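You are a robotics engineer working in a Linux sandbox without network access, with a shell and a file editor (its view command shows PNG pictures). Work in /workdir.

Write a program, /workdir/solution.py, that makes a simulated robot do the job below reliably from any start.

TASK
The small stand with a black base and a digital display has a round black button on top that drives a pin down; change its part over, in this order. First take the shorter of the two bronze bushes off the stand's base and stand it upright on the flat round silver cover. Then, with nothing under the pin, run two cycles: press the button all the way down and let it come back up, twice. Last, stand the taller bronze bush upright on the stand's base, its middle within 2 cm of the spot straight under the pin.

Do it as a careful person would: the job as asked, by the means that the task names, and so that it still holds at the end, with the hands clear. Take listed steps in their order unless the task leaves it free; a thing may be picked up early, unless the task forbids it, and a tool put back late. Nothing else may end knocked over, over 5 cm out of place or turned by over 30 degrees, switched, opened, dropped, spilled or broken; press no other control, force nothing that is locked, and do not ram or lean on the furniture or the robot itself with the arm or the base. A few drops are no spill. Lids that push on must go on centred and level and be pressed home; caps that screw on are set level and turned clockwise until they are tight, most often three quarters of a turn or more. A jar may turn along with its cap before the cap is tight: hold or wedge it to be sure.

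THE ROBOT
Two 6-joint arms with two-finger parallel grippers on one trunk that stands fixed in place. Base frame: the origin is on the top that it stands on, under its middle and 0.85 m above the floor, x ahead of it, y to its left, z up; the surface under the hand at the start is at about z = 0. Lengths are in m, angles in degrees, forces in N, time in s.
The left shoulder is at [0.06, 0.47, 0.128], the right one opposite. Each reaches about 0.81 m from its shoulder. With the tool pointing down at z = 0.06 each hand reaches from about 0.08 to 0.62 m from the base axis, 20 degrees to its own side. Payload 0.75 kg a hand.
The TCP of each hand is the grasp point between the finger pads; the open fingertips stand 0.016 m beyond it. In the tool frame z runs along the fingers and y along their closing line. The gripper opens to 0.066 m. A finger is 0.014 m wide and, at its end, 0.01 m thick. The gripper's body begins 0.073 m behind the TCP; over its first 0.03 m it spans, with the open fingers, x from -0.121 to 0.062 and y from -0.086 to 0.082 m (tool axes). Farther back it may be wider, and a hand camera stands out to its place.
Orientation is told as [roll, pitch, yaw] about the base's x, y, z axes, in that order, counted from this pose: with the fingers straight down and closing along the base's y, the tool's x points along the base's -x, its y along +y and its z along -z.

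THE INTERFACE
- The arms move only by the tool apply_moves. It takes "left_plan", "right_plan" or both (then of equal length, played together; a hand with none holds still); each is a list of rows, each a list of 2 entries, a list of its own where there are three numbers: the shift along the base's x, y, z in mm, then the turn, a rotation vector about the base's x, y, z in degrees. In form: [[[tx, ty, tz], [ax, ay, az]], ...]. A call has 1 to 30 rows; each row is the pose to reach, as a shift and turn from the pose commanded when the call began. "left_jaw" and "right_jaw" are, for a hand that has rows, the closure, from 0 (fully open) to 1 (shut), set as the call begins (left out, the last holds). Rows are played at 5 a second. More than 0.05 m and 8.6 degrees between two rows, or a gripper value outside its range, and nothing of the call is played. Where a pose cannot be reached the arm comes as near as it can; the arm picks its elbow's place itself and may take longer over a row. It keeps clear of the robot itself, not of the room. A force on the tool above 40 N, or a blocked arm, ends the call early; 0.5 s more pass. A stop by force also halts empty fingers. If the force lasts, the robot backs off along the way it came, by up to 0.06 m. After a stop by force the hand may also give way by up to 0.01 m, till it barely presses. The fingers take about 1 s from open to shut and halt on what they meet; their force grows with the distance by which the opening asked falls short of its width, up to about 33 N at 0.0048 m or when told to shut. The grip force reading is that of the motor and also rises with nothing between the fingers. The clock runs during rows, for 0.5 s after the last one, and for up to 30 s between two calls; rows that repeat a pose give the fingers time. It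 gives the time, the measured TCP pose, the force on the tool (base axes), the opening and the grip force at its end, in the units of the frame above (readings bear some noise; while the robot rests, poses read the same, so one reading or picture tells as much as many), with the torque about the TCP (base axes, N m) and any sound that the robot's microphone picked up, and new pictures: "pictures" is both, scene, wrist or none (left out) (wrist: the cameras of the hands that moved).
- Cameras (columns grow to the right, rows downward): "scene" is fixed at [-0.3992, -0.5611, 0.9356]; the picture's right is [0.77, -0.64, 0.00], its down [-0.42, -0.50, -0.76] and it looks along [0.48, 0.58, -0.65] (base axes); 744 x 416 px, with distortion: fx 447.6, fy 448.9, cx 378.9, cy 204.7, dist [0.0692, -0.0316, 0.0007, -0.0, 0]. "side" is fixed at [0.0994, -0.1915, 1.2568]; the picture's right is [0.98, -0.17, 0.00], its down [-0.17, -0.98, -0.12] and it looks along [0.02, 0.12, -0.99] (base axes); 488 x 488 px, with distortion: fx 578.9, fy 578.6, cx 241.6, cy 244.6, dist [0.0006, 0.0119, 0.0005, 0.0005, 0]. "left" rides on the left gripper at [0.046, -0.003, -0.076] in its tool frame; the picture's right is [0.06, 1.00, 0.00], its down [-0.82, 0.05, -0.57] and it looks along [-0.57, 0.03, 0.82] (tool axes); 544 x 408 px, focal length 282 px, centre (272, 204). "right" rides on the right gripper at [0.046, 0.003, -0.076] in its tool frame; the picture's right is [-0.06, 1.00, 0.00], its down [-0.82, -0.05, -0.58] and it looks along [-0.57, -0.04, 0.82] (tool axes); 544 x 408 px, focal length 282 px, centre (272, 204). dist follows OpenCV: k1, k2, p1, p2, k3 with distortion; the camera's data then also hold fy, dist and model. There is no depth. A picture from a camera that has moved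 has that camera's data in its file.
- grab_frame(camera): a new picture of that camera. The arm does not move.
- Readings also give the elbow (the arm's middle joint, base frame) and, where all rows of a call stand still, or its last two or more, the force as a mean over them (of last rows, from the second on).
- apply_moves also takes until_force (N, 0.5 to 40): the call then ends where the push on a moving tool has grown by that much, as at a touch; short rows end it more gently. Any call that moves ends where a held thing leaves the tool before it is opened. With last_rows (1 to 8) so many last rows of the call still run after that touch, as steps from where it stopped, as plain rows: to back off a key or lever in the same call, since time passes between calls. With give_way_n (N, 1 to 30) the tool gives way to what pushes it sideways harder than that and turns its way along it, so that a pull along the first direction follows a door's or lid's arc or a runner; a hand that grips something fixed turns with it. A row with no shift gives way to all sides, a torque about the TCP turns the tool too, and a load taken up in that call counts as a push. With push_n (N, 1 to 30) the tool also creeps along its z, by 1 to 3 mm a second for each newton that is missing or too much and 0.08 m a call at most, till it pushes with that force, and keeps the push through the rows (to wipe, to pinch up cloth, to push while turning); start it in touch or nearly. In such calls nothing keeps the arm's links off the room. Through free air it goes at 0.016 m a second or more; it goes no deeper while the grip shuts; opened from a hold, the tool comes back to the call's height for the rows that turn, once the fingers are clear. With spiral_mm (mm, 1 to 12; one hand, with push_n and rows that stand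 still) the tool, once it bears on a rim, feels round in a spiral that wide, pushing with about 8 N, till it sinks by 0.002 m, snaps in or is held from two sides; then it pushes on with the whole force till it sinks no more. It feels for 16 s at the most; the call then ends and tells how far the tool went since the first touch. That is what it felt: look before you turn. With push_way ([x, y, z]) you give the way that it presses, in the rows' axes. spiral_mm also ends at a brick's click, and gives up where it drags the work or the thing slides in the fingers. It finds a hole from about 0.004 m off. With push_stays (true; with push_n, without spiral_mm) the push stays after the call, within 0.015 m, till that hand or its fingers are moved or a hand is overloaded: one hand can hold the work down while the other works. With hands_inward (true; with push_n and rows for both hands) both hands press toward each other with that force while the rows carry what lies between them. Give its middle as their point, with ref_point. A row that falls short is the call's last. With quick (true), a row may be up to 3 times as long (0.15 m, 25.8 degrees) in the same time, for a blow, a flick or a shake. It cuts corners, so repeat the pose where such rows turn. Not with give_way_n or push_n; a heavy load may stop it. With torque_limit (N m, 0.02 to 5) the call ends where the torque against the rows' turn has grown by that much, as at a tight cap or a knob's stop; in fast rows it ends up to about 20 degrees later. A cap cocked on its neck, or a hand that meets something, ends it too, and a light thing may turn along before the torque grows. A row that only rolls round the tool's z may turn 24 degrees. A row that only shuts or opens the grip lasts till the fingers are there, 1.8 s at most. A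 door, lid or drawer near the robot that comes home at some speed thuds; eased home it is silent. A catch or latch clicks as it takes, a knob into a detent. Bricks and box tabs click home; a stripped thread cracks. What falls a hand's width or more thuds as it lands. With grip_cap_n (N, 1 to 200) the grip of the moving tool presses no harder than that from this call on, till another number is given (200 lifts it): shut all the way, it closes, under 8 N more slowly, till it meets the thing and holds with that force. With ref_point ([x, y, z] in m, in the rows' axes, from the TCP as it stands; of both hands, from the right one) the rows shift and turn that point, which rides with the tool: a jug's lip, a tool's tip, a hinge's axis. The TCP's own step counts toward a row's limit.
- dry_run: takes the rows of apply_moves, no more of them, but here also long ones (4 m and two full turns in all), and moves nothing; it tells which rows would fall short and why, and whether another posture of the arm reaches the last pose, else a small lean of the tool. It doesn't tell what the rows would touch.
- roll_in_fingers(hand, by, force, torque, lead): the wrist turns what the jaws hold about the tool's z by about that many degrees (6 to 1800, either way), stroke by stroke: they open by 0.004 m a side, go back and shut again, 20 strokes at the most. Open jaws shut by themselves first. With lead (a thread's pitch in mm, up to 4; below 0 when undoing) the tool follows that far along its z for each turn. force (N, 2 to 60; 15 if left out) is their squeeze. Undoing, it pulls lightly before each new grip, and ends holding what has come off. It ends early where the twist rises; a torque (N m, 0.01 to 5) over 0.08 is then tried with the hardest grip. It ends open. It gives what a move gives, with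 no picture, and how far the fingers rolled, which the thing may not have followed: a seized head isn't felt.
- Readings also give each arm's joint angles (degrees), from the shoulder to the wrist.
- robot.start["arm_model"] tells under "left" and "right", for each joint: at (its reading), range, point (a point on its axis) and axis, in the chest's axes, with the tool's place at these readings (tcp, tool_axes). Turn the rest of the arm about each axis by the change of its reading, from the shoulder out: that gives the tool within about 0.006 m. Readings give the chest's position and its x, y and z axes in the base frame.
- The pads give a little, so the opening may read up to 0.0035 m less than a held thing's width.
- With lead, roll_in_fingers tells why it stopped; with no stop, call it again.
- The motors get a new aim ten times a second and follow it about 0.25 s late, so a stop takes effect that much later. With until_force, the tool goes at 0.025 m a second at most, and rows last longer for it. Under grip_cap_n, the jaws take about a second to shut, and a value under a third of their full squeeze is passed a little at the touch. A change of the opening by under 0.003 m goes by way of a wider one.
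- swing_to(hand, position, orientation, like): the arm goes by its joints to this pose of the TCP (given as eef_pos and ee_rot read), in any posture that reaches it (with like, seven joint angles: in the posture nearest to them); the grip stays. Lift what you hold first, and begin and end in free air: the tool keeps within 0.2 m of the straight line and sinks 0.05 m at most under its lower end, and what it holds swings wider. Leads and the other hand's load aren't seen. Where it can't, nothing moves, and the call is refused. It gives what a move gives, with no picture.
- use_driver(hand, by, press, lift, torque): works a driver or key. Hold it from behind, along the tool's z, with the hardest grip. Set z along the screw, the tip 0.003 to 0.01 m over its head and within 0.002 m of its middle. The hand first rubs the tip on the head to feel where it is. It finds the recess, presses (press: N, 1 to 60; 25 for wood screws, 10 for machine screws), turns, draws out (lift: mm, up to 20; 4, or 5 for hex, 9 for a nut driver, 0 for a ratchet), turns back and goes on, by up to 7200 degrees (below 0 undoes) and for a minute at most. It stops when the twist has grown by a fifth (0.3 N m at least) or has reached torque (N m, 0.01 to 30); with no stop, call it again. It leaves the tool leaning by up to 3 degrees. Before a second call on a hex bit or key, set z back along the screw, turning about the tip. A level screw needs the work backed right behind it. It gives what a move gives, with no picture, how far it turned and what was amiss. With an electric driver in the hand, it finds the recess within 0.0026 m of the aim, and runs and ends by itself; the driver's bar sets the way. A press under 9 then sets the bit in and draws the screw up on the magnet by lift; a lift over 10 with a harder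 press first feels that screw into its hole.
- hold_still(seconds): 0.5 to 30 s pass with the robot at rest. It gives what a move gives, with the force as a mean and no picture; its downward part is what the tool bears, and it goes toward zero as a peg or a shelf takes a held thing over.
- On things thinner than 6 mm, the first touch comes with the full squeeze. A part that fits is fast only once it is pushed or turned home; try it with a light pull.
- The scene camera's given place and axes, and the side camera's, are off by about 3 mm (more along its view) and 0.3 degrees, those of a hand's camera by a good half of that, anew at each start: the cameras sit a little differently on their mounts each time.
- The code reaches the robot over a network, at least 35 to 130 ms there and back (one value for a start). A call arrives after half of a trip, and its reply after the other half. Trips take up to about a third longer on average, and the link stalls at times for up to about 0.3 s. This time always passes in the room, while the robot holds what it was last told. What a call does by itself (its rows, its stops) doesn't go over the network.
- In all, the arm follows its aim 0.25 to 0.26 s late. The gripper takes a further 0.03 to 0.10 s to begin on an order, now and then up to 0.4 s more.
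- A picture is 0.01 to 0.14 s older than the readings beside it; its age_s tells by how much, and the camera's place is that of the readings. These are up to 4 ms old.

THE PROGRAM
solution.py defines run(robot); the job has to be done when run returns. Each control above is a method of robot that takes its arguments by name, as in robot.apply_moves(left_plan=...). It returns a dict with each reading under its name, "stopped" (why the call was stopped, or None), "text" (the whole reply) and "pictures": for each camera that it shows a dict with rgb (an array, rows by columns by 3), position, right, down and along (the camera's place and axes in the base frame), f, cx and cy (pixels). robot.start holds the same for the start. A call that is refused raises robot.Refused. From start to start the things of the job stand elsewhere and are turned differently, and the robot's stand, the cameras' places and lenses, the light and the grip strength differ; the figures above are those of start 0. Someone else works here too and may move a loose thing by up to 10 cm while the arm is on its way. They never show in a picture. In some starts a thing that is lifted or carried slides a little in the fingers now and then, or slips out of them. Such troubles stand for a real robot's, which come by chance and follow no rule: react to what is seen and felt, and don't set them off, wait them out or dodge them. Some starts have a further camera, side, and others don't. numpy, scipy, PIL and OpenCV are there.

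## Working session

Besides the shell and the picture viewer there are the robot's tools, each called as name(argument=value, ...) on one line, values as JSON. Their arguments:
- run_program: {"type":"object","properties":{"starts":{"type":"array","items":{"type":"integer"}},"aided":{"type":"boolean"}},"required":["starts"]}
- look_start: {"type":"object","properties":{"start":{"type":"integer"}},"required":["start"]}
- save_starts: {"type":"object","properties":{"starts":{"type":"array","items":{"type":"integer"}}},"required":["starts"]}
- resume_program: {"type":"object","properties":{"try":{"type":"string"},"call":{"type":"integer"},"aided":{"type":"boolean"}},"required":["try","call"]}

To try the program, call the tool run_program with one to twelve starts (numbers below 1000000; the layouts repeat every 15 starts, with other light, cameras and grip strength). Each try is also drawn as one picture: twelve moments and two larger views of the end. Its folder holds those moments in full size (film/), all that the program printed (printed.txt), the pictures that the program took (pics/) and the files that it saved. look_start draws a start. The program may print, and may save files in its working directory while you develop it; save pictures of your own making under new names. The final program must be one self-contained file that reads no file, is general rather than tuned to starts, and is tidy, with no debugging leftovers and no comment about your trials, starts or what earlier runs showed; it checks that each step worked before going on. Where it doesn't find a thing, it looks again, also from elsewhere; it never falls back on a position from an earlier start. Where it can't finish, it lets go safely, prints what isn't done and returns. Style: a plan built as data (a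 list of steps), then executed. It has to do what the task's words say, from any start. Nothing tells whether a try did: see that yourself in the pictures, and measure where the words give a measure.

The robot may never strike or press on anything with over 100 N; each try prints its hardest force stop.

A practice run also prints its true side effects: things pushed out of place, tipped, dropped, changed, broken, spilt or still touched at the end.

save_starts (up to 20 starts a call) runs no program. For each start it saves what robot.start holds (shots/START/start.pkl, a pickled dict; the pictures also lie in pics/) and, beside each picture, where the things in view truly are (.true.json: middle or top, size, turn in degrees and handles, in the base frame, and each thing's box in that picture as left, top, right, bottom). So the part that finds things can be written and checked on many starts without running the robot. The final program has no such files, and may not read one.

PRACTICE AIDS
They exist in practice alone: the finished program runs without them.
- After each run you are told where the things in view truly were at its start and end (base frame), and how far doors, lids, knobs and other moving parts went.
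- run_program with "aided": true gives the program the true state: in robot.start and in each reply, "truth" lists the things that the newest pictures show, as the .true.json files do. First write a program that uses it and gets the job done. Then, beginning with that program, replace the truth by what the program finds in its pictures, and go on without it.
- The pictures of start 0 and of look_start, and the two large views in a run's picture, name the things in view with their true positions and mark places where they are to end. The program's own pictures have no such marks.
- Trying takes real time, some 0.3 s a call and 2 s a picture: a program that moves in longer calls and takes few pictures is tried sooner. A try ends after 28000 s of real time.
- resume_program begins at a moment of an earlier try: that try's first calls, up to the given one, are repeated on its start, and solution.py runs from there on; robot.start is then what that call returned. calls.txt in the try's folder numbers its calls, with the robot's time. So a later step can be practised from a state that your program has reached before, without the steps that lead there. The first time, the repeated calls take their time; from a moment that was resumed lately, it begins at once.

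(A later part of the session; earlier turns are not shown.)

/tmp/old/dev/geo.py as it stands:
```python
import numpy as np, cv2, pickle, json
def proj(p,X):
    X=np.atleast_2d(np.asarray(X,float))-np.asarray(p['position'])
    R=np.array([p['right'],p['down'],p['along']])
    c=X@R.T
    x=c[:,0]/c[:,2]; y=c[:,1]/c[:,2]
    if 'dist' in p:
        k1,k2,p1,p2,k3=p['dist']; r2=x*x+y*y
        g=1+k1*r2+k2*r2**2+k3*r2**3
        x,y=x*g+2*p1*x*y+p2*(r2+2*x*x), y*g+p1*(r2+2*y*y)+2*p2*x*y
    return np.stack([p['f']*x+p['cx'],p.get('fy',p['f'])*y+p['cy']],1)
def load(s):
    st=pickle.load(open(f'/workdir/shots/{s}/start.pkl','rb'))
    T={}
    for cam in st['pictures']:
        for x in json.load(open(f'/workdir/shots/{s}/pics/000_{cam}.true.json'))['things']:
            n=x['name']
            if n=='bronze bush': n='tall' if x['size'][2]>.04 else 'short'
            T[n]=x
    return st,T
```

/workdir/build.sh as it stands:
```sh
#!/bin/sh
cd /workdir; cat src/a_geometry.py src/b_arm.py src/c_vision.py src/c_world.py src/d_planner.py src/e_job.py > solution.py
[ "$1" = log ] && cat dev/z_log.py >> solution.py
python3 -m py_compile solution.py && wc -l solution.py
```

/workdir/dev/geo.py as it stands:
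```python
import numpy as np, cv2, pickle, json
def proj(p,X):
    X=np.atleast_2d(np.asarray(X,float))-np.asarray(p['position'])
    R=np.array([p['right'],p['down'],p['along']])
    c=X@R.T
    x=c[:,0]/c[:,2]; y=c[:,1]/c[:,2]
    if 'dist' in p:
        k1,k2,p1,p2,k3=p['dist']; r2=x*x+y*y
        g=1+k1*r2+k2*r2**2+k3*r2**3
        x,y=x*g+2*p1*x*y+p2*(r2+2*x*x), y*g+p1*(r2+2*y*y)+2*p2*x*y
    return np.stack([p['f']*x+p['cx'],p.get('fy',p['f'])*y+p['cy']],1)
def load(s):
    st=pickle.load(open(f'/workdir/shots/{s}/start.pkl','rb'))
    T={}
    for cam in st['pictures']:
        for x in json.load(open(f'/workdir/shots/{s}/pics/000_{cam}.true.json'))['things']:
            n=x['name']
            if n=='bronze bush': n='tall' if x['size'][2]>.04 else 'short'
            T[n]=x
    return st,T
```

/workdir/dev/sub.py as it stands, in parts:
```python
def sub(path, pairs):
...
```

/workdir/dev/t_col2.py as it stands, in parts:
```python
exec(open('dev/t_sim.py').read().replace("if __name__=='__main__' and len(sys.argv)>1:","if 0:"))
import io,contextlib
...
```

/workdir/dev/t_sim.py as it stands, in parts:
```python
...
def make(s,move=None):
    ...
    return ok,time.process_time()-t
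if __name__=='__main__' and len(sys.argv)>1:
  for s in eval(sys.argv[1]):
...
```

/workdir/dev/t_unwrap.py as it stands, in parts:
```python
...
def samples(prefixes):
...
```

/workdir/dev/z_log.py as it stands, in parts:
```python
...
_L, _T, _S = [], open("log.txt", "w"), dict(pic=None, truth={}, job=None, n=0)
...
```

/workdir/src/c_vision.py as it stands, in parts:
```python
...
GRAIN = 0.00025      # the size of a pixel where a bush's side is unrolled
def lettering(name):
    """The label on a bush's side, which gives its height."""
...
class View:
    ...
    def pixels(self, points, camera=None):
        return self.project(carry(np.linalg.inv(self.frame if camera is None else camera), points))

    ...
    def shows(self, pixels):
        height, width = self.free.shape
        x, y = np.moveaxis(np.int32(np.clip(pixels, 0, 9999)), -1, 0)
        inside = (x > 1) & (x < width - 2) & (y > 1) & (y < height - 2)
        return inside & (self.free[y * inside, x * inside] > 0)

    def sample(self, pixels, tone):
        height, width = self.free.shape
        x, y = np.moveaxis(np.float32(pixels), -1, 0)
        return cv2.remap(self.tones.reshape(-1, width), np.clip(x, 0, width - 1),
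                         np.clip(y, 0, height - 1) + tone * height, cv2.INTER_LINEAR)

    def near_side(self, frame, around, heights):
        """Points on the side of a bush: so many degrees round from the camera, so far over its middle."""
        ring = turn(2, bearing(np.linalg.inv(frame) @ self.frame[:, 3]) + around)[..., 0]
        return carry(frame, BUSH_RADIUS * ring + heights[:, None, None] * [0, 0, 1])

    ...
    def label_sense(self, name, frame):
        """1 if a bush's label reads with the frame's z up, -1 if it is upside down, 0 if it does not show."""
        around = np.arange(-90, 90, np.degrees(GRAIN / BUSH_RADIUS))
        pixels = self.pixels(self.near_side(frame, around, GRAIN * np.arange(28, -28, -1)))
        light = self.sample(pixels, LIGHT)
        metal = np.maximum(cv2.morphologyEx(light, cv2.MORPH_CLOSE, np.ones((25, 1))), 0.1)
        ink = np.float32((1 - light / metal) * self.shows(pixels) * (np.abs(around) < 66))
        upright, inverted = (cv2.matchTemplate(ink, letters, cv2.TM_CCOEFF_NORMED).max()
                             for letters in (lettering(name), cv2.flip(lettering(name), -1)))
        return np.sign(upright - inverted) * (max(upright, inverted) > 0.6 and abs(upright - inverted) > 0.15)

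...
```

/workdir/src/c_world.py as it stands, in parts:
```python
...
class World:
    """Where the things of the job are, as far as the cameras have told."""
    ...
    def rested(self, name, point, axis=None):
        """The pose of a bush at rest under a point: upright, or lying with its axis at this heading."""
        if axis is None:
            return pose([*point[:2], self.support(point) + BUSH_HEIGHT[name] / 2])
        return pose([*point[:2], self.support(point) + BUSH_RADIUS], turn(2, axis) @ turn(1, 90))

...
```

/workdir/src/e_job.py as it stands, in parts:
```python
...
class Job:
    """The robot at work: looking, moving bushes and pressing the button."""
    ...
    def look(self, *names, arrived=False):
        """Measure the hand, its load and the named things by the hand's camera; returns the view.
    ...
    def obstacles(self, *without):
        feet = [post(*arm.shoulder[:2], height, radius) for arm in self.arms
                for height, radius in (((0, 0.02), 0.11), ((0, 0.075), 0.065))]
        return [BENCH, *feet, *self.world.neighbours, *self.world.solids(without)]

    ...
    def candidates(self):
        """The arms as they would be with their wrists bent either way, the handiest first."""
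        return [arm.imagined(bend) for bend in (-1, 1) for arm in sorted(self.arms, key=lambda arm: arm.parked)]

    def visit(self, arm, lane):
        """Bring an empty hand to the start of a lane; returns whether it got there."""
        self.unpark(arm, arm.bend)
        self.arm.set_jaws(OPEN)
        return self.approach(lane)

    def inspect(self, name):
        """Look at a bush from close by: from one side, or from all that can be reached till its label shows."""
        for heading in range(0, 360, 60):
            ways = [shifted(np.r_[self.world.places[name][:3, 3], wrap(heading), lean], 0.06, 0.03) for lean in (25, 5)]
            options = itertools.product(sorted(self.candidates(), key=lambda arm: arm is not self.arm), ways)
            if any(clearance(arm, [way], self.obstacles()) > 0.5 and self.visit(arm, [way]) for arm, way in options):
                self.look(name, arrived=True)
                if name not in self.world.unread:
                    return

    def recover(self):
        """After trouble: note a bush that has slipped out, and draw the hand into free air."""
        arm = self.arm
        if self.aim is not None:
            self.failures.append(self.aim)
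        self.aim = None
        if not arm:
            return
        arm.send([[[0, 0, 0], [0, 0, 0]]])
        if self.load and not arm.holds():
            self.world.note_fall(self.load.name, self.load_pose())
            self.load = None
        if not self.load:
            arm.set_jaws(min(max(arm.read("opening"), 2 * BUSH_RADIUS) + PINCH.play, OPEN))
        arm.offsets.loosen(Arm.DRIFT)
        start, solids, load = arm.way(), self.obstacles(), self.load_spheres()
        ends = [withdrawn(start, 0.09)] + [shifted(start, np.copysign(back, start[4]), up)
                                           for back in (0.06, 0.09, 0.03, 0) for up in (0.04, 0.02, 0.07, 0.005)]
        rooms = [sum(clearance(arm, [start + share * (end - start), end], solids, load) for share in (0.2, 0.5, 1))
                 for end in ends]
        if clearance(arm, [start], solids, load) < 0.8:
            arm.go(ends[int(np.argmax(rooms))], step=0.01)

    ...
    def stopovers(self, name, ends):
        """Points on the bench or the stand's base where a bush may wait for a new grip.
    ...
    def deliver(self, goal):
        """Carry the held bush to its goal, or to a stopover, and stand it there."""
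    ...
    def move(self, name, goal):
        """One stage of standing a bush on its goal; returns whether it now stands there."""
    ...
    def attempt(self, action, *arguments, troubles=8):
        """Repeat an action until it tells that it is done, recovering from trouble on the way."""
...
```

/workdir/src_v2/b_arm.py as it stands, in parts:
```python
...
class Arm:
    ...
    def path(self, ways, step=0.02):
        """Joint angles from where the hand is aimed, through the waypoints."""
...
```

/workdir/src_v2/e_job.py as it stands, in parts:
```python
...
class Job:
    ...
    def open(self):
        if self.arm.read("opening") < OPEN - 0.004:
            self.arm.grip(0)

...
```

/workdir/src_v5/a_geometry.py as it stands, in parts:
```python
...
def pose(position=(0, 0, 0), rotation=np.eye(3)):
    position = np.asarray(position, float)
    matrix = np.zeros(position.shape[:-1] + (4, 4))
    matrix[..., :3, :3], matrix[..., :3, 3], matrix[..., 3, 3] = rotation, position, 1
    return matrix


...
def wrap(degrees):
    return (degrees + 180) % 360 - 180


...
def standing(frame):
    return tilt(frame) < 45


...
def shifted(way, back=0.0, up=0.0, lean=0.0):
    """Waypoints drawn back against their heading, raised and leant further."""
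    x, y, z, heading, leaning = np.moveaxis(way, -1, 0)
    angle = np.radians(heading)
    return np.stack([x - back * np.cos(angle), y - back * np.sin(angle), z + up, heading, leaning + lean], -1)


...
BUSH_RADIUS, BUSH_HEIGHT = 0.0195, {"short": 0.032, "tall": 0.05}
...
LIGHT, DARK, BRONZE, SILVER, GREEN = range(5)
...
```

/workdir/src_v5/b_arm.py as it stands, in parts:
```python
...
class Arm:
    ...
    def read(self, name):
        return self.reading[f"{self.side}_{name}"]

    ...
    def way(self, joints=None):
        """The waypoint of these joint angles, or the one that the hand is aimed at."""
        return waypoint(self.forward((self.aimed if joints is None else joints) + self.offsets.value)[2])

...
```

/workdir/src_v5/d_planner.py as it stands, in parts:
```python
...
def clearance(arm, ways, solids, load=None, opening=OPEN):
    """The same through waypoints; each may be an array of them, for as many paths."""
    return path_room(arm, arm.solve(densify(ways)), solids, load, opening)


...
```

```bash
cd /workdir; export OMP_NUM_THREADS=1; cat > dev/t_label2.py <<'E'
exec(open('dev/t_unwrap.py').read())
if not os.path.exists('/tmp/ink.pkl'):
    out=[]
    for d,n,name,v,fr,e in samples(['016','017','018','020','022','023','024']):
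        t=e['truth'].get('tilt'+name) or 0
        if not standing(fr) or 30<t<150: continue
        around=np.arange(-90,90,np.degrees(GRAIN/BUSH_RADIUS)); px=v.pixels(v.near_side(fr,around,GRAIN*np.arange(28,-28,-1)))
        light=v.sample(px,LIGHT); metal=np.maximum(cv2.morphologyEx(light,cv2.MORPH_CLOSE,np.ones((25,1))),.1)
        out.append((d,n,name,np.float32((1-light/metal)*v.shows(px)),around,np.sign(fr[2,2])*(1 if t<90 else -1),np.linalg.norm(v.frame[:3,3]-fr[:3,3]),bool(e['load'])))
    pickle.dump(out,open('/tmp/ink.pkl','wb'))
S=pickle.load(open('/tmp/ink.pkl','rb')); print(len(S), lettering('short').shape)
def sc(ink,name,cuts):
    L=lettering(name); r=[]
    for flip in(0,1):
        r.append(max(cv2.matchTemplate(ink,np.ascontiguousarray(cv2.flip(L[:,a:b],-1) if flip else L[:,a:b]),cv2.TM_CCOEFF_NORMED).max() for a,b in cuts))
    return r
for lim in(66,72):
  for cuts in([(0,96)],[(0,62),(34,96)],[(0,70),(22,96)],[(0,62),(40,96)],[(0,42),(38,96)],[(38,96)],[(0,42)]):
    R=np.array([[*sc(ink*(np.abs(ar)<lim),name,cuts)[::int(s)]] for d,n,name,ink,ar,s,dist,ld in S]); d=R[:,0]-R[:,1]; m=R.max(1)
    print(lim,cuts,*['| >%.2f,%.2f: ok %d bad %d'%(a,b,((m>a)&(d>b)).sum(),((m>a)&(d<-b)).sum()) for a,b in((.6,.15),(.65,.12),(.7,.1),(.7,.15),(.75,.08))])
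E
python3 dev/t_label2.py
```

```text
544 (27, 96)
66 [(0, 96)] | >0.60,0.15: ok 275 bad 1 | >0.65,0.12: ok 256 bad 1 | >0.70,0.10: ok 242 bad 1 | >0.70,0.15: ok 242 bad 1 | >0.75,0.08: ok 219 bad 1
66 [(0, 62), (34, 96)] | >0.60,0.15: ok 246 bad 0 | >0.65,0.12: ok 255 bad 0 | >0.70,0.10: ok 243 bad 4 | >0.70,0.15: ok 221 bad 0 | >0.75,0.08: ok 232 bad 4
66 [(0, 70), (22, 96)] | >0.60,0.15: ok 273 bad 1 | >0.65,0.12: ok 264 bad 2 | >0.70,0.10: ok 251 bad 3 | >0.70,0.15: ok 248 bad 1 | >0.75,0.08: ok 238 bad 3
66 [(0, 62), (40, 96)] | >0.60,0.15: ok 249 bad 2 | >0.65,0.12: ok 256 bad 4 | >0.70,0.10: ok 244 bad 5 | >0.70,0.15: ok 225 bad 2 | >0.75,0.08: ok 233 bad 5
66 [(0, 42), (38, 96)] | >0.60,0.15: ok 235 bad 0 | >0.65,0.12: ok 258 bad 1 | >0.70,0.10: ok 256 bad 1 | >0.70,0.15: ok 223 bad 0 | >0.75,0.08: ok 244 bad 1
66 [(38, 96)] | >0.60,0.15: ok 232 bad 1 | >0.65,0.12: ok 239 bad 1 | >0.70,0.10: ok 234 bad 1 | >0.70,0.15: ok 213 bad 1 | >0.75,0.08: ok 220 bad 2
66 [(0, 42)] | >0.60,0.15: ok 223 bad 3 | >0.65,0.12: ok 234 bad 5 | >0.70,0.10: ok 229 bad 5 | >0.70,0.15: ok 213 bad 3 | >0.75,0.08: ok 219 bad 6
72 [(0, 96)] | >0.60,0.15: ok 278 bad 0 | >0.65,0.12: ok 260 bad 0 | >0.70,0.10: ok 243 bad 0 | >0.70,0.15: ok 243 bad 0 | >0.75,0.08: ok 222 bad 0
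72 [(0, 62), (34, 96)] | >0.60,0.15: ok 254 bad 0 | >0.65,0.12: ok 265 bad 1 | >0.70,0.10: ok 252 bad 4 | >0.70,0.15: ok 228 bad 0 | >0.75,0.08: ok 237 bad 4
72 [(0, 70), (22, 96)] | >0.60,0.15: ok 282 bad 2 | >0.65,0.12: ok 270 bad 3 | >0.70,0.10: ok 252 bad 3 | >0.70,0.15: ok 251 bad 2 | >0.75,0.08: ok 238 bad 3
72 [(0, 62), (40, 96)] | >0.60,0.15: ok 257 bad 0 | >0.65,0.12: ok 264 bad 2 | >0.70,0.10: ok 248 bad 4 | >0.70,0.15: ok 230 bad 0 | >0.75,0.08: ok 236 bad 4
72 [(0, 42), (38, 96)] | >0.60,0.15: ok 234 bad 1 | >0.65,0.12: ok 258 bad 4 | >0.70,0.10: ok 253 bad 4 | >0.70,0.15: ok 220 bad 1 | >0.75,0.08: ok 242 bad 4
72 [(38, 96)] | >0.60,0.15: ok 232 bad 2 | >0.65,0.12: ok 240 bad 2 | >0.70,0.10: ok 232 bad 3 | >0.70,0.15: ok 211 bad 2 | >0.75,0.08: ok 218 bad 4
72 [(0, 42)] | >0.60,0.15: ok 220 bad 6 | >0.65,0.12: ok 229 bad 11 | >0.70,0.10: ok 225 bad 11 | >0.70,0.15: ok 209 bad 6 | >0.75,0.08: ok 217 bad 12
```

```bash
cd /workdir; export OMP_NUM_THREADS=1; sed -n '/^INSPECT short/,/^PICK/p' runs/024_start12/log.txt | cut -c1-200 | grep -v "^ go\|   fit"; grep -a "places" runs/024_start12/log.txt | sed -n 8p; cat > /tmp/t.py <<'E'
exec(open('dev/t_sim.py').read().replace("if __name__=='__main__' and len(sys.argv)>1:","if 0:"))
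for s in range(15):
    j=make(s); W=j.world; W.unread.add('short')
    W.places['short']=W.rested('short',W.places['cover'][:3,3]+[0,0,0],0)
    pts=j.stopovers('short',[W.places['short']]*2); p=pts[0]; W.places['short']=W.rested('short',p)
    out=[]
    for opts in ([(25,.06,.03),(5,.06,.03)],[(25,.06,.03),(5,.06,.03),(40,.06,.02),(0,.02,.02)]):
        r=''
        for h in range(-180,180,20):
            ways=[shifted(np.r_[W.places['short'][:3,3],h,l],b,u) for l,b,u in opts]
            r+='#' if any(clearance(a,[w],j.obstacles())>.5 for a in j.candidates() for w in ways) else '.'
        out.append(r)
    print(s,p[:2],*out)
E
python3 /tmp/t.py
```

```text
INSPECT short
 grip r 0.066 -> 0.0661
 may_go True
 travel True [ 88.8  -9.5 141.8 -29.1  52.1 111.1] F [-0.7, 11.8, -2.3] t=257.3
LOOK ('short',) {'arrived': True}
pic 31 right t=-1.0
   label -0.0
   offsets [ 1.8  0.6  0.2 -3.3 -0.5  1.2]
 grip r 0.066 -> 0.0661
 may_go True
 travel True [ 77.4  11.6 115.  -13.2  73.3 145.3] F [-2.7, -12.2, -0.8] t=267.1
LOOK ('short',) {'arrived': True}
pic 32 right t=-1.0
   label -0.0
   offsets [ 1.7  0.5  0.2 -3.2 -0.4  1.2]
 may_go True
 travel True [ -0.3 -34.9  79.6   0.3 100.3  -0.1] F [-3.2, -3.0, -14.8] t=291.7
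 swing r [ -0.4 -34.9  79.7   0.5 100.3  -0.2]
 swing r [ -0.4 -34.9  79.8   0.5 100.3  -0.2]
 swing r [100.7 -28.2 112.  106.4 -82.5 -97.9]
 grip r 0.066 -> 0.0661
 may_go True
 travel True [113.9 -13.7 145.8 137.3 -69.7 -49.8] F [-0.4, 1.5, 6.8] t=307.7
PICK short right r0.79 [ 0.2   -0.239  0.021 10.    55.   ]
   places {'stand': array([ 0.327, -0.124,  0.   ]), 'cover': array([ 0.061, -0.166,  0.   ]), 'tall': array([0.097, 0.049, 0.025]), 'short': array([ 0.2  , -0.239,  0.016])} lost set()
0 [ 0.16 -0.16] ################## ##################
1 [ 0.04 -0.24] #####.############ #####.############
2 [ 0.2 -0.2] ###.############## ###.##############
3 [ 0.16 -0.04] ##.##..########### ##################
4 [ 0.04 -0.24] #####.############ #####.############
5 [ 0.16 -0.16] ################## ##################
6 [ 0.04 -0.2 ] #####.############ #####.############
7 [ 0.16 -0.08] ################## ##################
8 [ 0.16 -0.2 ] ################## ##################
9 [ 0.16 -0.28] ###..########.##.# ###.##############
10 [ 0.16 -0.2 ] ################## ##################
11 [ 0.12 -0.16] ################## ##################
12 [ 0.16 -0.08] ################## ##################
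13 [ 0.04 -0.24] #####.############ #####.############
14 [0.04 0.2 ] #############.#### #############.####
```

```bash
cd /workdir; export OMP_NUM_THREADS=1; python3 - <<'E'
exec(open('dev/sub.py').read())
sub('src/c_vision.py',[("(np.abs(around) < 66)","(np.abs(around) < 72)")])
sub('src/e_job.py',[(("    def inspect(self, name):","    def recover(self):"),'''    def inspect(self, name):
        """Look at a bush from close by: from one side, or from all that can be reached till its label shows."""
        last = -np.inf
        for heading in range(0, 360, 15):
            above = np.r_[self.world.places[name][:3, 3], wrap(heading), 0]
            ways = [shifted(above, 0.06, 0.03, lean) for lean in (25, 5, 40) if heading - last >= 45]
            options = itertools.product(sorted(self.candidates(), key=lambda arm: arm is not self.arm), ways)
            if any(clearance(arm, [way], self.obstacles()) > 0.5 and self.visit(arm, [way]) for arm, way in options):
                last = heading
                self.look(name, arrived=True)
                if name not in self.world.unread:
                    return

''')])
E
cat > /tmp/t.py <<'E'
exec(open('dev/t_sim.py').read().replace("if __name__=='__main__' and len(sys.argv)>1:","if 0:"))
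j=make(12); W=j.world; W.unread.add('short'); W.places['short']=W.rested('short',np.r_[.2,-.239,0])
Job.look=lambda j,*a,**k:print(j.arm.side,j.arm.bend,j.arm.way())
j.inspect('short')
E
python3 /tmp/t.py; cat dev/z_hard.py; cat dev/mk.py
```

```text
right -1 [ 0.14  -0.239  0.046  0.    25.   ]
right 1 [  0.258  -0.255   0.046 165.      5.   ]
right 1 [   0.252   -0.209    0.046 -150.       5.   ]
right 1 [  0.2    -0.179   0.046 -90.     25.   ]
right 1 [  0.158  -0.197   0.046 -45.     25.   ]

# ---- development harness: first bring a bush into a hard place, then run a part of the job afresh
class _Setup(Job):
    def targets(self, name, goal):
        return [self.world.rested(name, self.world.places["stand"][:3, 3] + [*self.spot, 0])] if goal else []
    def put(self, goal, target, way):
        name = self.load.name
        Job.put(self, None, target, way)
        if goal: self.placed.add(name)
def _layout(robot):
    t = _S["truth"]; key = np.r_[t["cover"][:2], t["tall"][:2]]
    return int(np.argmin([np.abs(key - k).sum() for k in _KEYS]))
def _afresh(robot, job):
    r = robot.hold_still(seconds=0.5)
    rb = _Robot(robot._r); rb.start = dict(robot.start, **{k: v for k, v in r.items() if k not in ("pictures", "truth")})
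    return Job(rb)
def _run(robot):
    job = _Setup(robot)
    for spot in _SPOTS[_layout(robot)]:
        job.spot, job.placed = np.array(spot) / 1000, set()
        print("spot", job.spot, "set up:", job.attempt(Job.move, "short", "stand", troubles=3))
    job.attempt(Job.let_go)
    _w("RECOVER ------ afresh")
    job = _afresh(robot, job)
    job.survey(*SHAPES); print("truly at", ((_S["truth"]["short"] - _S["truth"]["stand"]) * 1000).round())
    print("moved:", job.attempt(Job.move, "short", "cover"), job.attempt(Job.let_go))
import sys,subprocess; sys.path.insert(0,'dev')
from geo import load
subprocess.run('./build.sh log',shell=True)
keys=[[*load(s)[1]['bearing cover']['centre'][:2],*load(s)[1]['tall']['centre'][:2]] for s in range(15)]
open('solution.py','a').write('\n_KEYS=%r\n'%[[float(x) for x in k] for k in keys]+'\n'.join(sys.argv[2:])+'\n'+''.join(open('dev/%s.py'%n).read() for n in sys.argv[1].split(',') if n))
subprocess.run('python3 -m py_compile solution.py',shell=True)
```

```bash
cd /workdir; cat > dev/z_misc.py <<'E'

# ---- development harness: lookouts, moved cover, letting go
def _layout(robot):
    t = _S["truth"]; key = np.r_[t["cover"][:2], t["tall"][:2]]
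    return int(np.argmin([np.abs(key - k).sum() for k in _KEYS]))
_locate = World.locate
def _run(robot):
    job = Job(robot); mode = _MODES[_layout(robot)]; print("mode", mode); job.cameras.pop("side")
    World.locate = _locate
    if mode[0] == "blind":
        World.locate = lambda w, name, views: False if name in mode[1:] and name in w.lost and not views[0].carrier else _locate(w, name, views)
        print(job.attempt(Job.move, "short", "cover"), {k: ((v[:3, 3] - _S["truth"][k]) * 1000).round() for k, v in job.world.places.items()})
        if "tall" in mode: print(job.attempt(Job.move, "tall", "stand"))
    if mode[0] == "cover":
        job.move("short", "cover"); job.world.places["cover"] = job.world.places["cover"] @ pose([*mode[1:], 0])
        print(job.attempt(lambda j: j.deliver("cover") or True, troubles=1)); print(job.attempt(Job.move, "short", "cover") if not job.placed else "direct")
    if mode[0] == "letgo":
        job.move("short", "cover")
    print("let go", job.attempt(Job.let_go, troubles=3))
E
python3 dev/mk.py z_misc "_MODES={0:('blind','tall'),3:('blind','stand','cover','short','tall'),5:('cover',0.04,0.06),7:('letgo',),9:('blind','short'),11:('cover',-0.02,0.015)}"
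```

```text
1670 solution.py
```

run_program(starts=[15,3,5,7,9,11], aided=true)

```text
start 15: the program ran to its end; ended at 272 s after 137 calls; force stops 0; side effects: none; picture: runs/025_start15/film.png
truly, at the start (base frame, m): bronze bush middle [0.33, -0.074, 0.061], turned -90.0 degrees; bearing cover middle [0.035, -0.184, 0.006], turned 162.0 degrees; gauge plunger middle [0.333, -0.074, 0.203], slid to -0.0 (shut 0.0, open 0.07); bronze bush middle [0.069, 0.074, 0.025], turned 87.0 degrees; gauge table top [0.333, -0.074, 0.045], turned 180.0 degrees; metal ring middle [0.39, 0.325, 0.135], turned -100.0 degrees; metal ring middle [0.39, 0.65, 0.135], turned -86.0 degrees; twenty-eighth bench conveyor roller middle [0.39, 0.47, 0.044], turned to 0.0 degrees (shut 0.0, open 360.0); twenty-ninth bench conveyor roller middle [0.39, 0.424, 0.044], turned to -0.0 degrees (shut 0.0, open 360.0); twenty-seventh bench conveyor roller middle [0.39, 0.515, 0.044], turned to 0.0 degrees (shut 0.0, open 360.0); bench scale middle [0.372, -0.469, 0.03], turned -90.0 degrees; thirtieth bench conveyor roller middle [0.39, 0.378, 0.044], turned to -0.0 degrees (shut 0.0, open 360.0); twenty-sixth bench conveyor roller middle [0.39, 0.561, 0.044], turned to 0.0 degrees (shut 0.0, open 360.0); tare button middle [0.207, -0.544, 0.042], slid to -0.0 (shut 0.0, open 0.002); thirty-first bench conveyor roller middle [0.39, 0.332, 0.044], turned to -0.0 degrees (shut 0.0, open 360.0); twenty-fifth bench conveyor roller middle [0.39, 0.607, 0.044], turned to 0.0 degrees (shut 0.0, open 360.0)
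truly, at the end (base frame, m): bronze bush middle [0.033, -0.184, 0.028], turned -70.0 degrees; bearing cover middle [0.035, -0.184, 0.006], turned 162.0 degrees; gauge plunger middle [0.333, -0.074, 0.203], slid to -0.0 (shut 0.0, open 0.07); bronze bush middle [0.335, -0.073, 0.07], turned 35.0 degrees; gauge table top [0.333, -0.074, 0.045], turned 180.0 degrees; metal ring middle [0.39, 0.325, 0.135], turned -100.0 degrees; metal ring middle [0.39, 0.65, 0.135], turned -86.0 degrees; tare button middle [0.207, -0.544, 0.042], slid to -0.0 (shut 0.0, open 0.002); twenty-eighth bench conveyor roller middle [0.39, 0.47, 0.044], turned to 0.0 degrees (shut 0.0, open 360.0); twenty-ninth bench conveyor roller middle [0.39, 0.424, 0.044], turned to -0.0 degrees (shut 0.0, open 360.0); twenty-seventh bench conveyor roller middle [0.39, 0.515, 0.044], turned to 0.0 degrees (shut 0.0, open 360.0); bench scale middle [0.372, -0.469, 0.03], turned -90.0 degrees; thirtieth bench conveyor roller middle [0.39, 0.378, 0.044], turned to -0.0 degrees (shut 0.0, open 360.0); twenty-sixth bench conveyor roller middle [0.39, 0.561, 0.044], turned to 0.0 degrees (shut 0.0, open 360.0); thirty-first bench conveyor roller middle [0.39, 0.332, 0.044], turned to -0.0 degrees (shut 0.0, open 360.0); twenty-fifth bench conveyor roller middle [0.39, 0.607, 0.044], turned to 0.0 degrees (shut 0.0, open 360.0)
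truly, parts that move: gauge plunger slides from 0 (shut) to 70 (open) mm: -0 at the start, -0 to -0 on the way, -0 at the end; twenty-eighth bench conveyor roller turns from 0 (shut) to 360 (open) degrees: 0 at the start, 0 to 0 on the way, 0 at the end; twenty-ninth bench conveyor roller turns from 0 (shut) to 360 (open) degrees: -0 at the start, -0 to -0 on the way, -0 at the end; twenty-seventh bench conveyor roller turns from 0 (shut) to 360 (open) degrees: 0 at the start, 0 to 0 on the way, 0 at the end; thirtieth bench conveyor roller turns from 0 (shut) to 360 (open) degrees: -0 at the start, -0 to -0 on the way, -0 at the end; twenty-sixth bench conveyor roller turns from 0 (shut) to 360 (open) degrees: 0 at the start, 0 to 0 on the way, 0 at the end; tare button slides from 0 (shut) to 2 (open) mm: -0 at the start, -0 to -0 on the way, -0 at the end; thirty-first bench conveyor roller turns from 0 (shut) to 360 (open) degrees: -0 at the start, -0 to -0 on the way, -0 at the end
mode ('blind', 'tall')
True {'stand': array([-4., -1.,  0.]), 'cover': array([ 3., -3.,  0.]), 'tall': array([ 1., -4.,  0.]), 'short': array([ 5., -4.,  0.])}
True
let go True

start 3: the program ran to its end; ended at 236 s after 116 calls; force stops 0; side effects: none; picture: runs/025_start3/film.png
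truly, at the start (base frame, m): bronze bush middle [0.33, -0.065, 0.061], turned -90.0 degrees; bearing cover middle [0.117, -0.171, 0.006], turned -9.0 degrees; gauge plunger middle [0.333, -0.065, 0.203], slid to -0.0 (shut 0.0, open 0.07); bronze bush middle [0.061, 0.137, 0.025], turned -2.0 degrees; gauge table top [0.333, -0.065, 0.045], turned 180.0 degrees; metal ring middle [0.39, 0.325, 0.135], turned -100.0 degrees; metal ring middle [0.39, 0.65, 0.135], turned -86.0 degrees; twenty-eighth bench conveyor roller middle [0.39, 0.47, 0.044], turned to 0.0 degrees (shut 0.0, open 360.0); twenty-seventh bench conveyor roller middle [0.39, 0.515, 0.044], turned to 0.0 degrees (shut 0.0, open 360.0); twenty-ninth bench conveyor roller middle [0.39, 0.424, 0.044], turned to -0.0 degrees (shut 0.0, open 360.0); bench scale middle [0.372, -0.46, 0.03], turned -90.0 degrees; tare button middle [0.207, -0.535, 0.042], slid to -0.0 (shut 0.0, open 0.002); twenty-sixth bench conveyor roller middle [0.39, 0.561, 0.044], turned to 0.0 degrees (shut 0.0, open 360.0); thirtieth bench conveyor roller middle [0.39, 0.378, 0.044], turned to -0.0 degrees (shut 0.0, open 360.0); twenty-fifth bench conveyor roller middle [0.39, 0.607, 0.044], turned to 0.0 degrees (shut 0.0, open 360.0); thirty-first bench conveyor roller middle [0.39, 0.332, 0.044], turned to -0.0 degrees (shut 0.0, open 360.0)
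truly, at the end (base frame, m): bronze bush middle [0.119, -0.172, 0.028], turned -89.0 degrees; bearing cover middle [0.117, -0.171, 0.006], turned -9.0 degrees; gauge plunger middle [0.333, -0.065, 0.203], slid to -0.0 (shut 0.0, open 0.07); bronze bush middle [0.334, -0.065, 0.07], turned 8.0 degrees; gauge table top [0.333, -0.065, 0.045], turned 180.0 degrees; metal ring middle [0.39, 0.325, 0.135], turned -100.0 degrees; metal ring middle [0.39, 0.65, 0.135], turned -86.0 degrees; tare button middle [0.207, -0.535, 0.042], slid to -0.0 (shut 0.0, open 0.002); twenty-eighth bench conveyor roller middle [0.39, 0.47, 0.044], turned to 0.0 degrees (shut 0.0, open 360.0); twenty-seventh bench conveyor roller middle [0.39, 0.515, 0.044], turned to 0.0 degrees (shut 0.0, open 360.0); twenty-ninth bench conveyor roller middle [0.39, 0.424, 0.044], turned to -0.0 degrees (shut 0.0, open 360.0); twenty-sixth bench conveyor roller middle [0.39, 0.561, 0.044], turned to 0.0 degrees (shut 0.0, open 360.0); bench scale middle [0.372, -0.46, 0.03], turned -90.0 degrees; thirtieth bench conveyor roller middle [0.39, 0.378, 0.044], turned to -0.0 degrees (shut 0.0, open 360.0); twenty-fifth bench conveyor roller middle [0.39, 0.607, 0.044], turned to 0.0 degrees (shut 0.0, open 360.0); thirty-first bench conveyor roller middle [0.39, 0.332, 0.044], turned to -0.0 degrees (shut 0.0, open 360.0)
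truly, parts that move: gauge plunger slides from 0 (shut) to 70 (open) mm: -0 at the start, -0 to -0 on the way, -0 at the end; twenty-eighth bench conveyor roller turns from 0 (shut) to 360 (open) degrees: 0 at the start, 0 to 0 on the way, 0 at the end; twenty-seventh bench conveyor roller turns from 0 (shut) to 360 (open) degrees: 0 at the start, 0 to 0 on the way, 0 at the end; twenty-ninth bench conveyor roller turns from 0 (shut) to 360 (open) degrees: -0 at the start, -0 to -0 on the way, -0 at the end; tare button slides from 0 (shut) to 2 (open) mm: -0 at the start, -0 to -0 on the way, -0 at the end; twenty-sixth bench conveyor roller turns from 0 (shut) to 360 (open) degrees: 0 at the start, 0 to 0 on the way, 0 at the end; thirtieth bench conveyor roller turns from 0 (shut) to 360 (open) degrees: -0 at the start, -0 to -0 on the way, -0 at the end; twenty-fifth bench conveyor roller turns from 0 (shut) to 360 (open) degrees: 0 at the start, 0 to 0 on the way, 0 at the end
mode ('blind', 'stand', 'cover', 'short', 'tall')
True {'stand': array([-1., -1.,  0.]), 'cover': array([ 1., -2.,  0.]), 'tall': array([-0.,  4.,  0.]), 'short': array([ 1., -3.,  0.])}
True
let go True

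start 5: the program crashed; ended at 20 s after 9 calls; force stops 0; side effects: none; picture: runs/025_start5/film.png
truly, at the start (base frame, m): bronze bush middle [0.33, -0.088, 0.061], turned -90.0 degrees; bearing cover middle [0.048, -0.237, 0.006], turned -129.0 degrees; gauge plunger middle [0.333, -0.088, 0.203], slid to -0.0 (shut 0.0, open 0.07); bronze bush middle [0.151, -0.005, 0.025], turned 81.0 degrees; gauge table top [0.333, -0.088, 0.045], turned 180.0 degrees; metal ring middle [0.39, 0.325, 0.135], turned -100.0 degrees; metal ring middle [0.39, 0.65, 0.135], turned -86.0 degrees; twenty-eighth bench conveyor roller middle [0.39, 0.47, 0.044], turned to 0.0 degrees (shut 0.0, open 360.0); twenty-seventh bench conveyor roller middle [0.39, 0.515, 0.044], turned to 0.0 degrees (shut 0.0, open 360.0); twenty-ninth bench conveyor roller middle [0.39, 0.424, 0.044], turned to -0.0 degrees (shut 0.0, open 360.0); bench scale middle [0.372, -0.483, 0.03], turned -90.0 degrees; twenty-sixth bench conveyor roller middle [0.39, 0.561, 0.044], turned to 0.0 degrees (shut 0.0, open 360.0); thirtieth bench conveyor roller middle [0.39, 0.378, 0.044], turned to -0.0 degrees (shut 0.0, open 360.0); tare button middle [0.207, -0.558, 0.042], slid to -0.0 (shut 0.0, open 0.002); twenty-fifth bench conveyor roller middle [0.39, 0.607, 0.044], turned to 0.0 degrees (shut 0.0, open 360.0); thirty-first bench conveyor roller middle [0.39, 0.332, 0.044], turned to -0.0 degrees (shut 0.0, open 360.0)
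truly, at the end (base frame, m): bronze bush middle [0.379, -0.121, 0.061], turned -92.0 degrees; bearing cover middle [0.048, -0.237, 0.006], turned -129.0 degrees; gauge plunger middle [0.333, -0.088, 0.203], slid to -0.0 (shut 0.0, open 0.07); bronze bush middle [0.151, -0.005, 0.025], turned 81.0 degrees; gauge table top [0.333, -0.088, 0.045], turned -180.0 degrees; height gauge middle [0.38, -0.088, 0.143], turned -90.0 degrees; track stop button middle [0.265, 0.087, 0.067], slid to -0.0 (shut 0.0, open 0.004); track direction switch middle [0.335, 0.087, 0.073], turned to 0.0 degrees (shut 0.0, open 70.0); track start button middle [0.21, 0.087, 0.067], slid to -0.0 (shut 0.0, open 0.004); track power switch middle [0.425, 0.087, 0.073], turned to 70.0 degrees (shut 0.0, open 70.0); metal ring middle [0.39, 0.325, 0.135], turned -100.0 degrees; metal ring middle [0.39, 0.65, 0.135], turned -86.0 degrees; twenty-eighth bench conveyor roller middle [0.39, 0.47, 0.044], turned to 0.0 degrees (shut 0.0, open 360.0); twenty-seventh bench conveyor roller middle [0.39, 0.515, 0.044], turned to 0.0 degrees (shut 0.0, open 360.0); twenty-ninth bench conveyor roller middle [0.39, 0.424, 0.044], turned to -0.0 degrees (shut 0.0, open 360.0); track emergency switch middle [0.52, 0.095, 0.089], slid to 0.0 (shut 0.0, open 0.008)
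truly, parts that move: gauge plunger slides from 0 (shut) to 70 (open) mm: -0 at the start, -0 to -0 on the way, -0 at the end; twenty-eighth bench conveyor roller turns from 0 (shut) to 360 (open) degrees: 0 at the start, 0 to 0 on the way, 0 at the end; twenty-seventh bench conveyor roller turns from 0 (shut) to 360 (open) degrees: 0 at the start, 0 to 0 on the way, 0 at the end; twenty-ninth bench conveyor roller turns from 0 (shut) to 360 (open) degrees: -0 at the start, -0 to -0 on the way, -0 at the end; twenty-sixth bench conveyor roller turns from 0 (shut) to 360 (open) degrees: 0 at the start, 0 to 0 on the way, 0 at the end; thirtieth bench conveyor roller turns from 0 (shut) to 360 (open) degrees: -0 at the start, -0 to -0 on the way, -0 at the end; tare button slides from 0 (shut) to 2 (open) mm: -0 at the start, -0 to -0 on the way, -0 at the end; twenty-fifth bench conveyor roller turns from 0 (shut) to 360 (open) degrees: 0 at the start, 0 to 0 on the way, 0 at the end
mode ('cover', 0.04, 0.06)
Traceback (most recent call last):
  File "solution.py", line 1669, in run
    try: _run(_Robot(robot))
         ~~~~^^^^^^^^^^^^^^^
  File "solution.py", line 1688, in _run
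    job.move("short", "cover"); job.world.places["cover"] = job.world.places["cover"] @ pose([*mode[1:], 0])
    ~~~~~~~~^^^^^^^^^^^^^^^^^^
  File "solution.py", line 1465, in move
    self.fetch(name, goal)
    ~~~~~~~~~~^^^^^^^^^^^^
  File "solution.py", line 1370, in fetch
    return self.pick(grip._replace(arm=self.arm), pick)
           ~~~~~~~~~^^^^^^^^^^^^^^^^^^^^^^^^^^^^^^^^^^^
  File "solution.py", line 1646, in new
    r = old(self, *a, **k)
  File "solution.py", line 1395, in pick
    arm.creep(withdrawn(aim(), 0.01))
                        ~~~^^
  File "solution.py", line 1386, in aim
    raise Trouble(f"the {WORDS[name]} lies otherwise than planned")
<run_path>.Trouble: the shorter bush lies otherwise than planned

start 7: the program crashed; ended at 20 s after 9 calls; force stops 0; side effects: none; picture: runs/025_start7/film.png
truly, at the start (base frame, m): bronze bush middle [0.33, -0.05, 0.061], turned -90.0 degrees; bearing cover middle [0.093, -0.175, 0.006], turned -161.0 degrees; gauge plunger middle [0.333, -0.05, 0.203], slid to -0.0 (shut 0.0, open 0.07); bronze bush middle [0.117, 0.087, 0.025], turned 23.0 degrees; gauge table top [0.333, -0.05, 0.045], turned 180.0 degrees; metal ring middle [0.39, 0.475, 0.135], turned -100.0 degrees; thirty-first bench conveyor roller middle [0.39, 0.482, 0.044], turned to -0.0 degrees (shut 0.0, open 360.0); thirty-second bench conveyor roller middle [0.39, 0.437, 0.044], turned to -0.0 degrees (shut 0.0, open 360.0); thirtieth bench conveyor roller middle [0.39, 0.528, 0.044], turned to -0.0 degrees (shut 0.0, open 360.0); bench scale middle [0.372, -0.445, 0.03], turned -90.0 degrees; tare button middle [0.207, -0.52, 0.042], slid to -0.0 (shut 0.0, open 0.002); thirty-third bench conveyor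 roller middle [0.39, 0.391, 0.044], turned to -0.0 degrees (shut 0.0, open 360.0); twenty-ninth bench conveyor roller middle [0.39, 0.574, 0.044], turned to -0.0 degrees (shut 0.0, open 360.0); thirty-fourth bench conveyor roller middle [0.39, 0.345, 0.044], turned to 0.0 degrees (shut 0.0, open 360.0); twenty-eighth bench conveyor roller middle [0.39, 0.62, 0.044], turned to 0.0 degrees (shut 0.0, open 360.0); track direction switch middle [0.335, 0.237, 0.073], turned to 0.0 degrees (shut 0.0, open 70.0)
truly, at the end (base frame, m): bronze bush middle [0.379, -0.011, 0.061], turned -98.0 degrees; bearing cover middle [0.093, -0.175, 0.006], turned -161.0 degrees; gauge plunger middle [0.333, -0.05, 0.203], slid to -0.0 (shut 0.0, open 0.07); bronze bush middle [0.117, 0.087, 0.025], turned 23.0 degrees; gauge table top [0.333, -0.05, 0.045], turned 180.0 degrees; height gauge middle [0.38, -0.05, 0.143], turned -90.0 degrees; metal ring middle [0.39, 0.475, 0.135], turned -100.0 degrees; track stop button middle [0.265, 0.237, 0.067], slid to -0.0 (shut 0.0, open 0.004); track direction switch middle [0.335, 0.237, 0.073], turned to 0.0 degrees (shut 0.0, open 70.0); thirty-first bench conveyor roller middle [0.39, 0.482, 0.044], turned to -0.0 degrees (shut 0.0, open 360.0); track start button middle [0.21, 0.237, 0.067], slid to -0.0 (shut 0.0, open 0.004); thirty-second bench conveyor roller middle [0.39, 0.437, 0.044], turned to -0.0 degrees (shut 0.0, open 360.0); thirtieth bench conveyor roller middle [0.39, 0.528, 0.044], turned to -0.0 degrees (shut 0.0, open 360.0); thirty-third bench conveyor roller middle [0.39, 0.391, 0.044], turned to -0.0 degrees (shut 0.0, open 360.0); twenty-ninth bench conveyor roller middle [0.39, 0.574, 0.044], turned to -0.0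 degrees (shut 0.0, open 360.0); thirty-fourth bench conveyor roller middle [0.39, 0.345, 0.044], turned to 0.0 degrees (shut 0.0, open 360.0)
truly, parts that move: gauge plunger slides from 0 (shut) to 70 (open) mm: -0 at the start, -0 to -0 on the way, -0 at the end; thirty-first bench conveyor roller turns from 0 (shut) to 360 (open) degrees: -0 at the start, -0 to -0 on the way, -0 at the end; thirty-second bench conveyor roller turns from 0 (shut) to 360 (open) degrees: -0 at the start, -0 to -0 on the way, -0 at the end; thirtieth bench conveyor roller turns from 0 (shut) to 360 (open) degrees: -0 at the start, -0 to -0 on the way, -0 at the end; tare button slides from 0 (shut) to 2 (open) mm: -0 at the start, -0 to -0 on the way, -0 at the end; thirty-third bench conveyor roller turns from 0 (shut) to 360 (open) degrees: -0 at the start, -0 to -0 on the way, -0 at the end; twenty-ninth bench conveyor roller turns from 0 (shut) to 360 (open) degrees: -0 at the start, -0 to -0 on the way, -0 at the end; thirty-fourth bench conveyor roller turns from 0 (shut) to 360 (open) degrees: 0 at the start, 0 to 0 on the way, 0 at the end
mode ('letgo',)
Traceback (most recent call last):
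  File "solution.py", line 1669, in run
    try: _run(_Robot(robot))
         ~~~~^^^^^^^^^^^^^^^
  File "solution.py", line 1691, in _run
    job.move("short", "cover")
    ~~~~~~~~^^^^^^^^^^^^^^^^^^
  File "solution.py", line 1465, in move
    self.fetch(name, goal)
    ~~~~~~~~~~^^^^^^^^^^^^
  File "solution.py", line 1370, in fetch
    return self.pick(grip._replace(arm=self.arm), pick)
           ~~~~~~~~~^^^^^^^^^^^^^^^^^^^^^^^^^^^^^^^^^^^
  File "solution.py", line 1646, in new
    r = old(self, *a, **k)
  File "solution.py", line 1395, in pick
    arm.creep(withdrawn(aim(), 0.01))
                        ~~~^^
  File "solution.py", line 1386, in aim
    raise Trouble(f"the {WORDS[name]} lies otherwise than planned")
<run_path>.Trouble: the shorter bush lies otherwise than planned

start 9: the program ran to its end; ended at 112 s after 59 calls; force stops 0; side effects: none; picture: runs/025_start9/film.png
truly, at the start (base frame, m): bronze bush middle [0.33, -0.17, 0.061], turned -90.0 degrees; bearing cover middle [0.088, -0.186, 0.006], turned 175.0 degrees; gauge plunger middle [0.333, -0.17, 0.203], slid to -0.0 (shut 0.0, open 0.07); bronze bush middle [0.127, -0.069, 0.025], turned -48.0 degrees; gauge table top [0.333, -0.17, 0.045], turned 180.0 degrees; metal ring middle [0.39, 0.55, 0.135], turned -86.0 degrees; twenty-sixth bench conveyor roller middle [0.39, 0.461, 0.044], turned to 0.0 degrees (shut 0.0, open 360.0); twenty-fifth bench conveyor roller middle [0.39, 0.507, 0.044], turned to 0.0 degrees (shut 0.0, open 360.0); twenty-seventh bench conveyor roller middle [0.39, 0.415, 0.044], turned to 0.0 degrees (shut 0.0, open 360.0); twenty-fourth bench conveyor roller middle [0.39, 0.553, 0.044], turned to 0.0 degrees (shut 0.0,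 open 360.0); twenty-eighth bench conveyor roller middle [0.39, 0.37, 0.044], turned to 0.0 degrees (shut 0.0, open 360.0); metal ring middle [0.39, 0.225, 0.135], turned -100.0 degrees; bench scale middle [0.372, -0.565, 0.03], turned -90.0 degrees; twenty-third bench conveyor roller middle [0.39, 0.598, 0.044], turned to 0.0 degrees (shut 0.0, open 360.0); twenty-ninth bench conveyor roller middle [0.39, 0.324, 0.044], turned to -0.0 degrees (shut 0.0, open 360.0); tare button middle [0.207, -0.64, 0.042], slid to -0.0 (shut 0.0, open 0.002)
truly, at the end (base frame, m): bronze bush middle [0.09, -0.186, 0.028], turned -69.0 degrees; bearing cover middle [0.088, -0.186, 0.006], turned 175.0 degrees; gauge plunger middle [0.333, -0.17, 0.203], slid to -0.0 (shut 0.0, open 0.07); bronze bush middle [0.127, -0.069, 0.025], turned -48.0 degrees; gauge table top [0.333, -0.17, 0.045], turned -180.0 degrees; metal ring middle [0.39, 0.55, 0.135], turned -86.0 degrees; metal ring middle [0.39, 0.225, 0.135], turned -100.0 degrees; twenty-fifth bench conveyor roller middle [0.39, 0.507, 0.044], turned to 0.0 degrees (shut 0.0, open 360.0); twenty-seventh bench conveyor roller middle [0.39, 0.415, 0.044], turned to 0.0 degrees (shut 0.0, open 360.0); bench scale middle [0.372, -0.565, 0.03], turned -90.0 degrees; twenty-eighth bench conveyor roller middle [0.39, 0.37, 0.044], turned to 0.0 degrees (shut 0.0, open 360.0); tare button middle [0.207, -0.64, 0.042], slid to -0.0 (shut 0.0, open 0.002); twenty-third bench conveyor roller middle [0.39, 0.598, 0.044], turned to 0.0 degrees (shut 0.0, open 360.0)
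truly, parts that move: gauge plunger slides from 0 (shut) to 70 (open) mm: -0 at the start, -0 to -0 on the way, -0 at the end; twenty-sixth bench conveyor roller turns from 0 (shut) to 360 (open) degrees: 0 at the start, 0 to 0 on the way, 0 at the end; twenty-fifth bench conveyor roller turns from 0 (shut) to 360 (open) degrees: 0 at the start, 0 to 0 on the way, 0 at the end; twenty-seventh bench conveyor roller turns from 0 (shut) to 360 (open) degrees: 0 at the start, 0 to 0 on the way, 0 at the end; twenty-fourth bench conveyor roller turns from 0 (shut) to 360 (open) degrees: 0 at the start, 0 to 0 on the way, 0 at the end; twenty-eighth bench conveyor roller turns from 0 (shut) to 360 (open) degrees: 0 at the start, 0 to 0 on the way, 0 at the end; twenty-third bench conveyor roller turns from 0 (shut) to 360 (open) degrees: 0 at the start, 0 to 0 on the way, 0 at the end; twenty-ninth bench conveyor roller turns from 0 (shut) to 360 (open) degrees: -0 at the start, -0 to -0 on the way, -0 at the end
mode ('blind', 'short')
True {'stand': array([-2., -1.,  0.]), 'cover': array([-6., -1.,  0.]), 'tall': array([-2., -2.,  0.]), 'short': array([-5., -0.,  0.])}
let go True

start 11: the program ran to its end; ended at 91 s after 49 calls; force stops 0; side effects: none; picture: runs/025_start11/film.png
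truly, at the start (base frame, m): bronze bush middle [0.33, -0.073, 0.061], turned -90.0 degrees; bearing cover middle [0.066, -0.289, 0.006], turned 172.0 degrees; gauge plunger middle [0.333, -0.073, 0.203], slid to -0.0 (shut 0.0, open 0.07); bronze bush middle [0.156, -0.005, 0.025], turned 106.0 degrees; gauge table top [0.333, -0.073, 0.045], turned 180.0 degrees; metal ring middle [0.39, 0.325, 0.135], turned -100.0 degrees; metal ring middle [0.39, 0.65, 0.135], turned -86.0 degrees; twenty-eighth bench conveyor roller middle [0.39, 0.47, 0.044], turned to 0.0 degrees (shut 0.0, open 360.0); twenty-seventh bench conveyor roller middle [0.39, 0.515, 0.044], turned to 0.0 degrees (shut 0.0, open 360.0); twenty-ninth bench conveyor roller middle [0.39, 0.424, 0.044], turned to -0.0 degrees (shut 0.0, open 360.0); bench scale middle [0.372, -0.468, 0.03], turned -90.0 degrees; twenty-sixth bench conveyor roller middle [0.39, 0.561, 0.044], turned to 0.0 degrees (shut 0.0, open 360.0); tare button middle [0.207, -0.543, 0.042], slid to -0.0 (shut 0.0, open 0.002); thirtieth bench conveyor roller middle [0.39, 0.378, 0.044], turned to -0.0 degrees (shut 0.0, open 360.0); twenty-fifth bench conveyor roller middle [0.39, 0.607, 0.044], turned to 0.0 degrees (shut 0.0, open 360.0); thirty-first bench conveyor roller middle [0.39, 0.332, 0.044], turned to -0.0 degrees (shut 0.0, open 360.0)
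truly, at the end (base frame, m): bronze bush middle [0.068, -0.288, 0.028], turned -90.0 degrees; bearing cover middle [0.066, -0.289, 0.006], turned 172.0 degrees; gauge plunger middle [0.333, -0.073, 0.203], slid to -0.0 (shut 0.0, open 0.07); bronze bush middle [0.156, -0.005, 0.025], turned 106.0 degrees; gauge table top [0.333, -0.073, 0.045], turned 180.0 degrees; metal ring middle [0.39, 0.325, 0.135], turned -100.0 degrees; metal ring middle [0.39, 0.65, 0.135], turned -86.0 degrees; twenty-eighth bench conveyor roller middle [0.39, 0.47, 0.044], turned to 0.0 degrees (shut 0.0, open 360.0); twenty-seventh bench conveyor roller middle [0.39, 0.515, 0.044], turned to 0.0 degrees (shut 0.0, open 360.0); twenty-ninth bench conveyor roller middle [0.39, 0.424, 0.044], turned to -0.0 degrees (shut 0.0, open 360.0); twenty-sixth bench conveyor roller middle [0.39, 0.561, 0.044], turned to 0.0 degrees (shut 0.0, open 360.0); thirtieth bench conveyor roller middle [0.39, 0.378, 0.044], turned to -0.0 degrees (shut 0.0, open 360.0); twenty-fifth bench conveyor roller middle [0.39, 0.607, 0.044], turned to 0.0 degrees (shut 0.0, open 360.0); thirty-first bench conveyor roller middle [0.39, 0.332, 0.044], turned to -0.0 degrees (shut 0.0, open 360.0); twenty-fourth bench conveyor roller middle [0.39, 0.653, 0.044], turned to 0.0 degrees (shut 0.0, open 360.0); thirty-second bench conveyor roller middle [0.39, 0.287, 0.044], turned to -0.0 degrees (shut 0.0, open 360.0)
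truly, parts that move: gauge plunger slides from 0 (shut) to 70 (open) mm: -0 at the start, -0 to -0 on the way, -0 at the end; twenty-eighth bench conveyor roller turns from 0 (shut) to 360 (open) degrees: 0 at the start, 0 to 0 on the way, 0 at the end; twenty-seventh bench conveyor roller turns from 0 (shut) to 360 (open) degrees: 0 at the start, 0 to 0 on the way, 0 at the end; twenty-ninth bench conveyor roller turns from 0 (shut) to 360 (open) degrees: -0 at the start, -0 to -0 on the way, -0 at the end; twenty-sixth bench conveyor roller turns from 0 (shut) to 360 (open) degrees: 0 at the start, 0 to 0 on the way, 0 at the end; tare button slides from 0 (shut) to 2 (open) mm: -0 at the start, -0 to -0 on the way, -0 at the end; thirtieth bench conveyor roller turns from 0 (shut) to 360 (open) degrees: -0 at the start, -0 to -0 on the way, -0 at the end; twenty-fifth bench conveyor roller turns from 0 (shut) to 360 (open) degrees: 0 at the start, 0 to 0 on the way, 0 at the end
mode ('cover', -0.02, 0.015)
Trouble: the cover has moved
False
True
let go True
```

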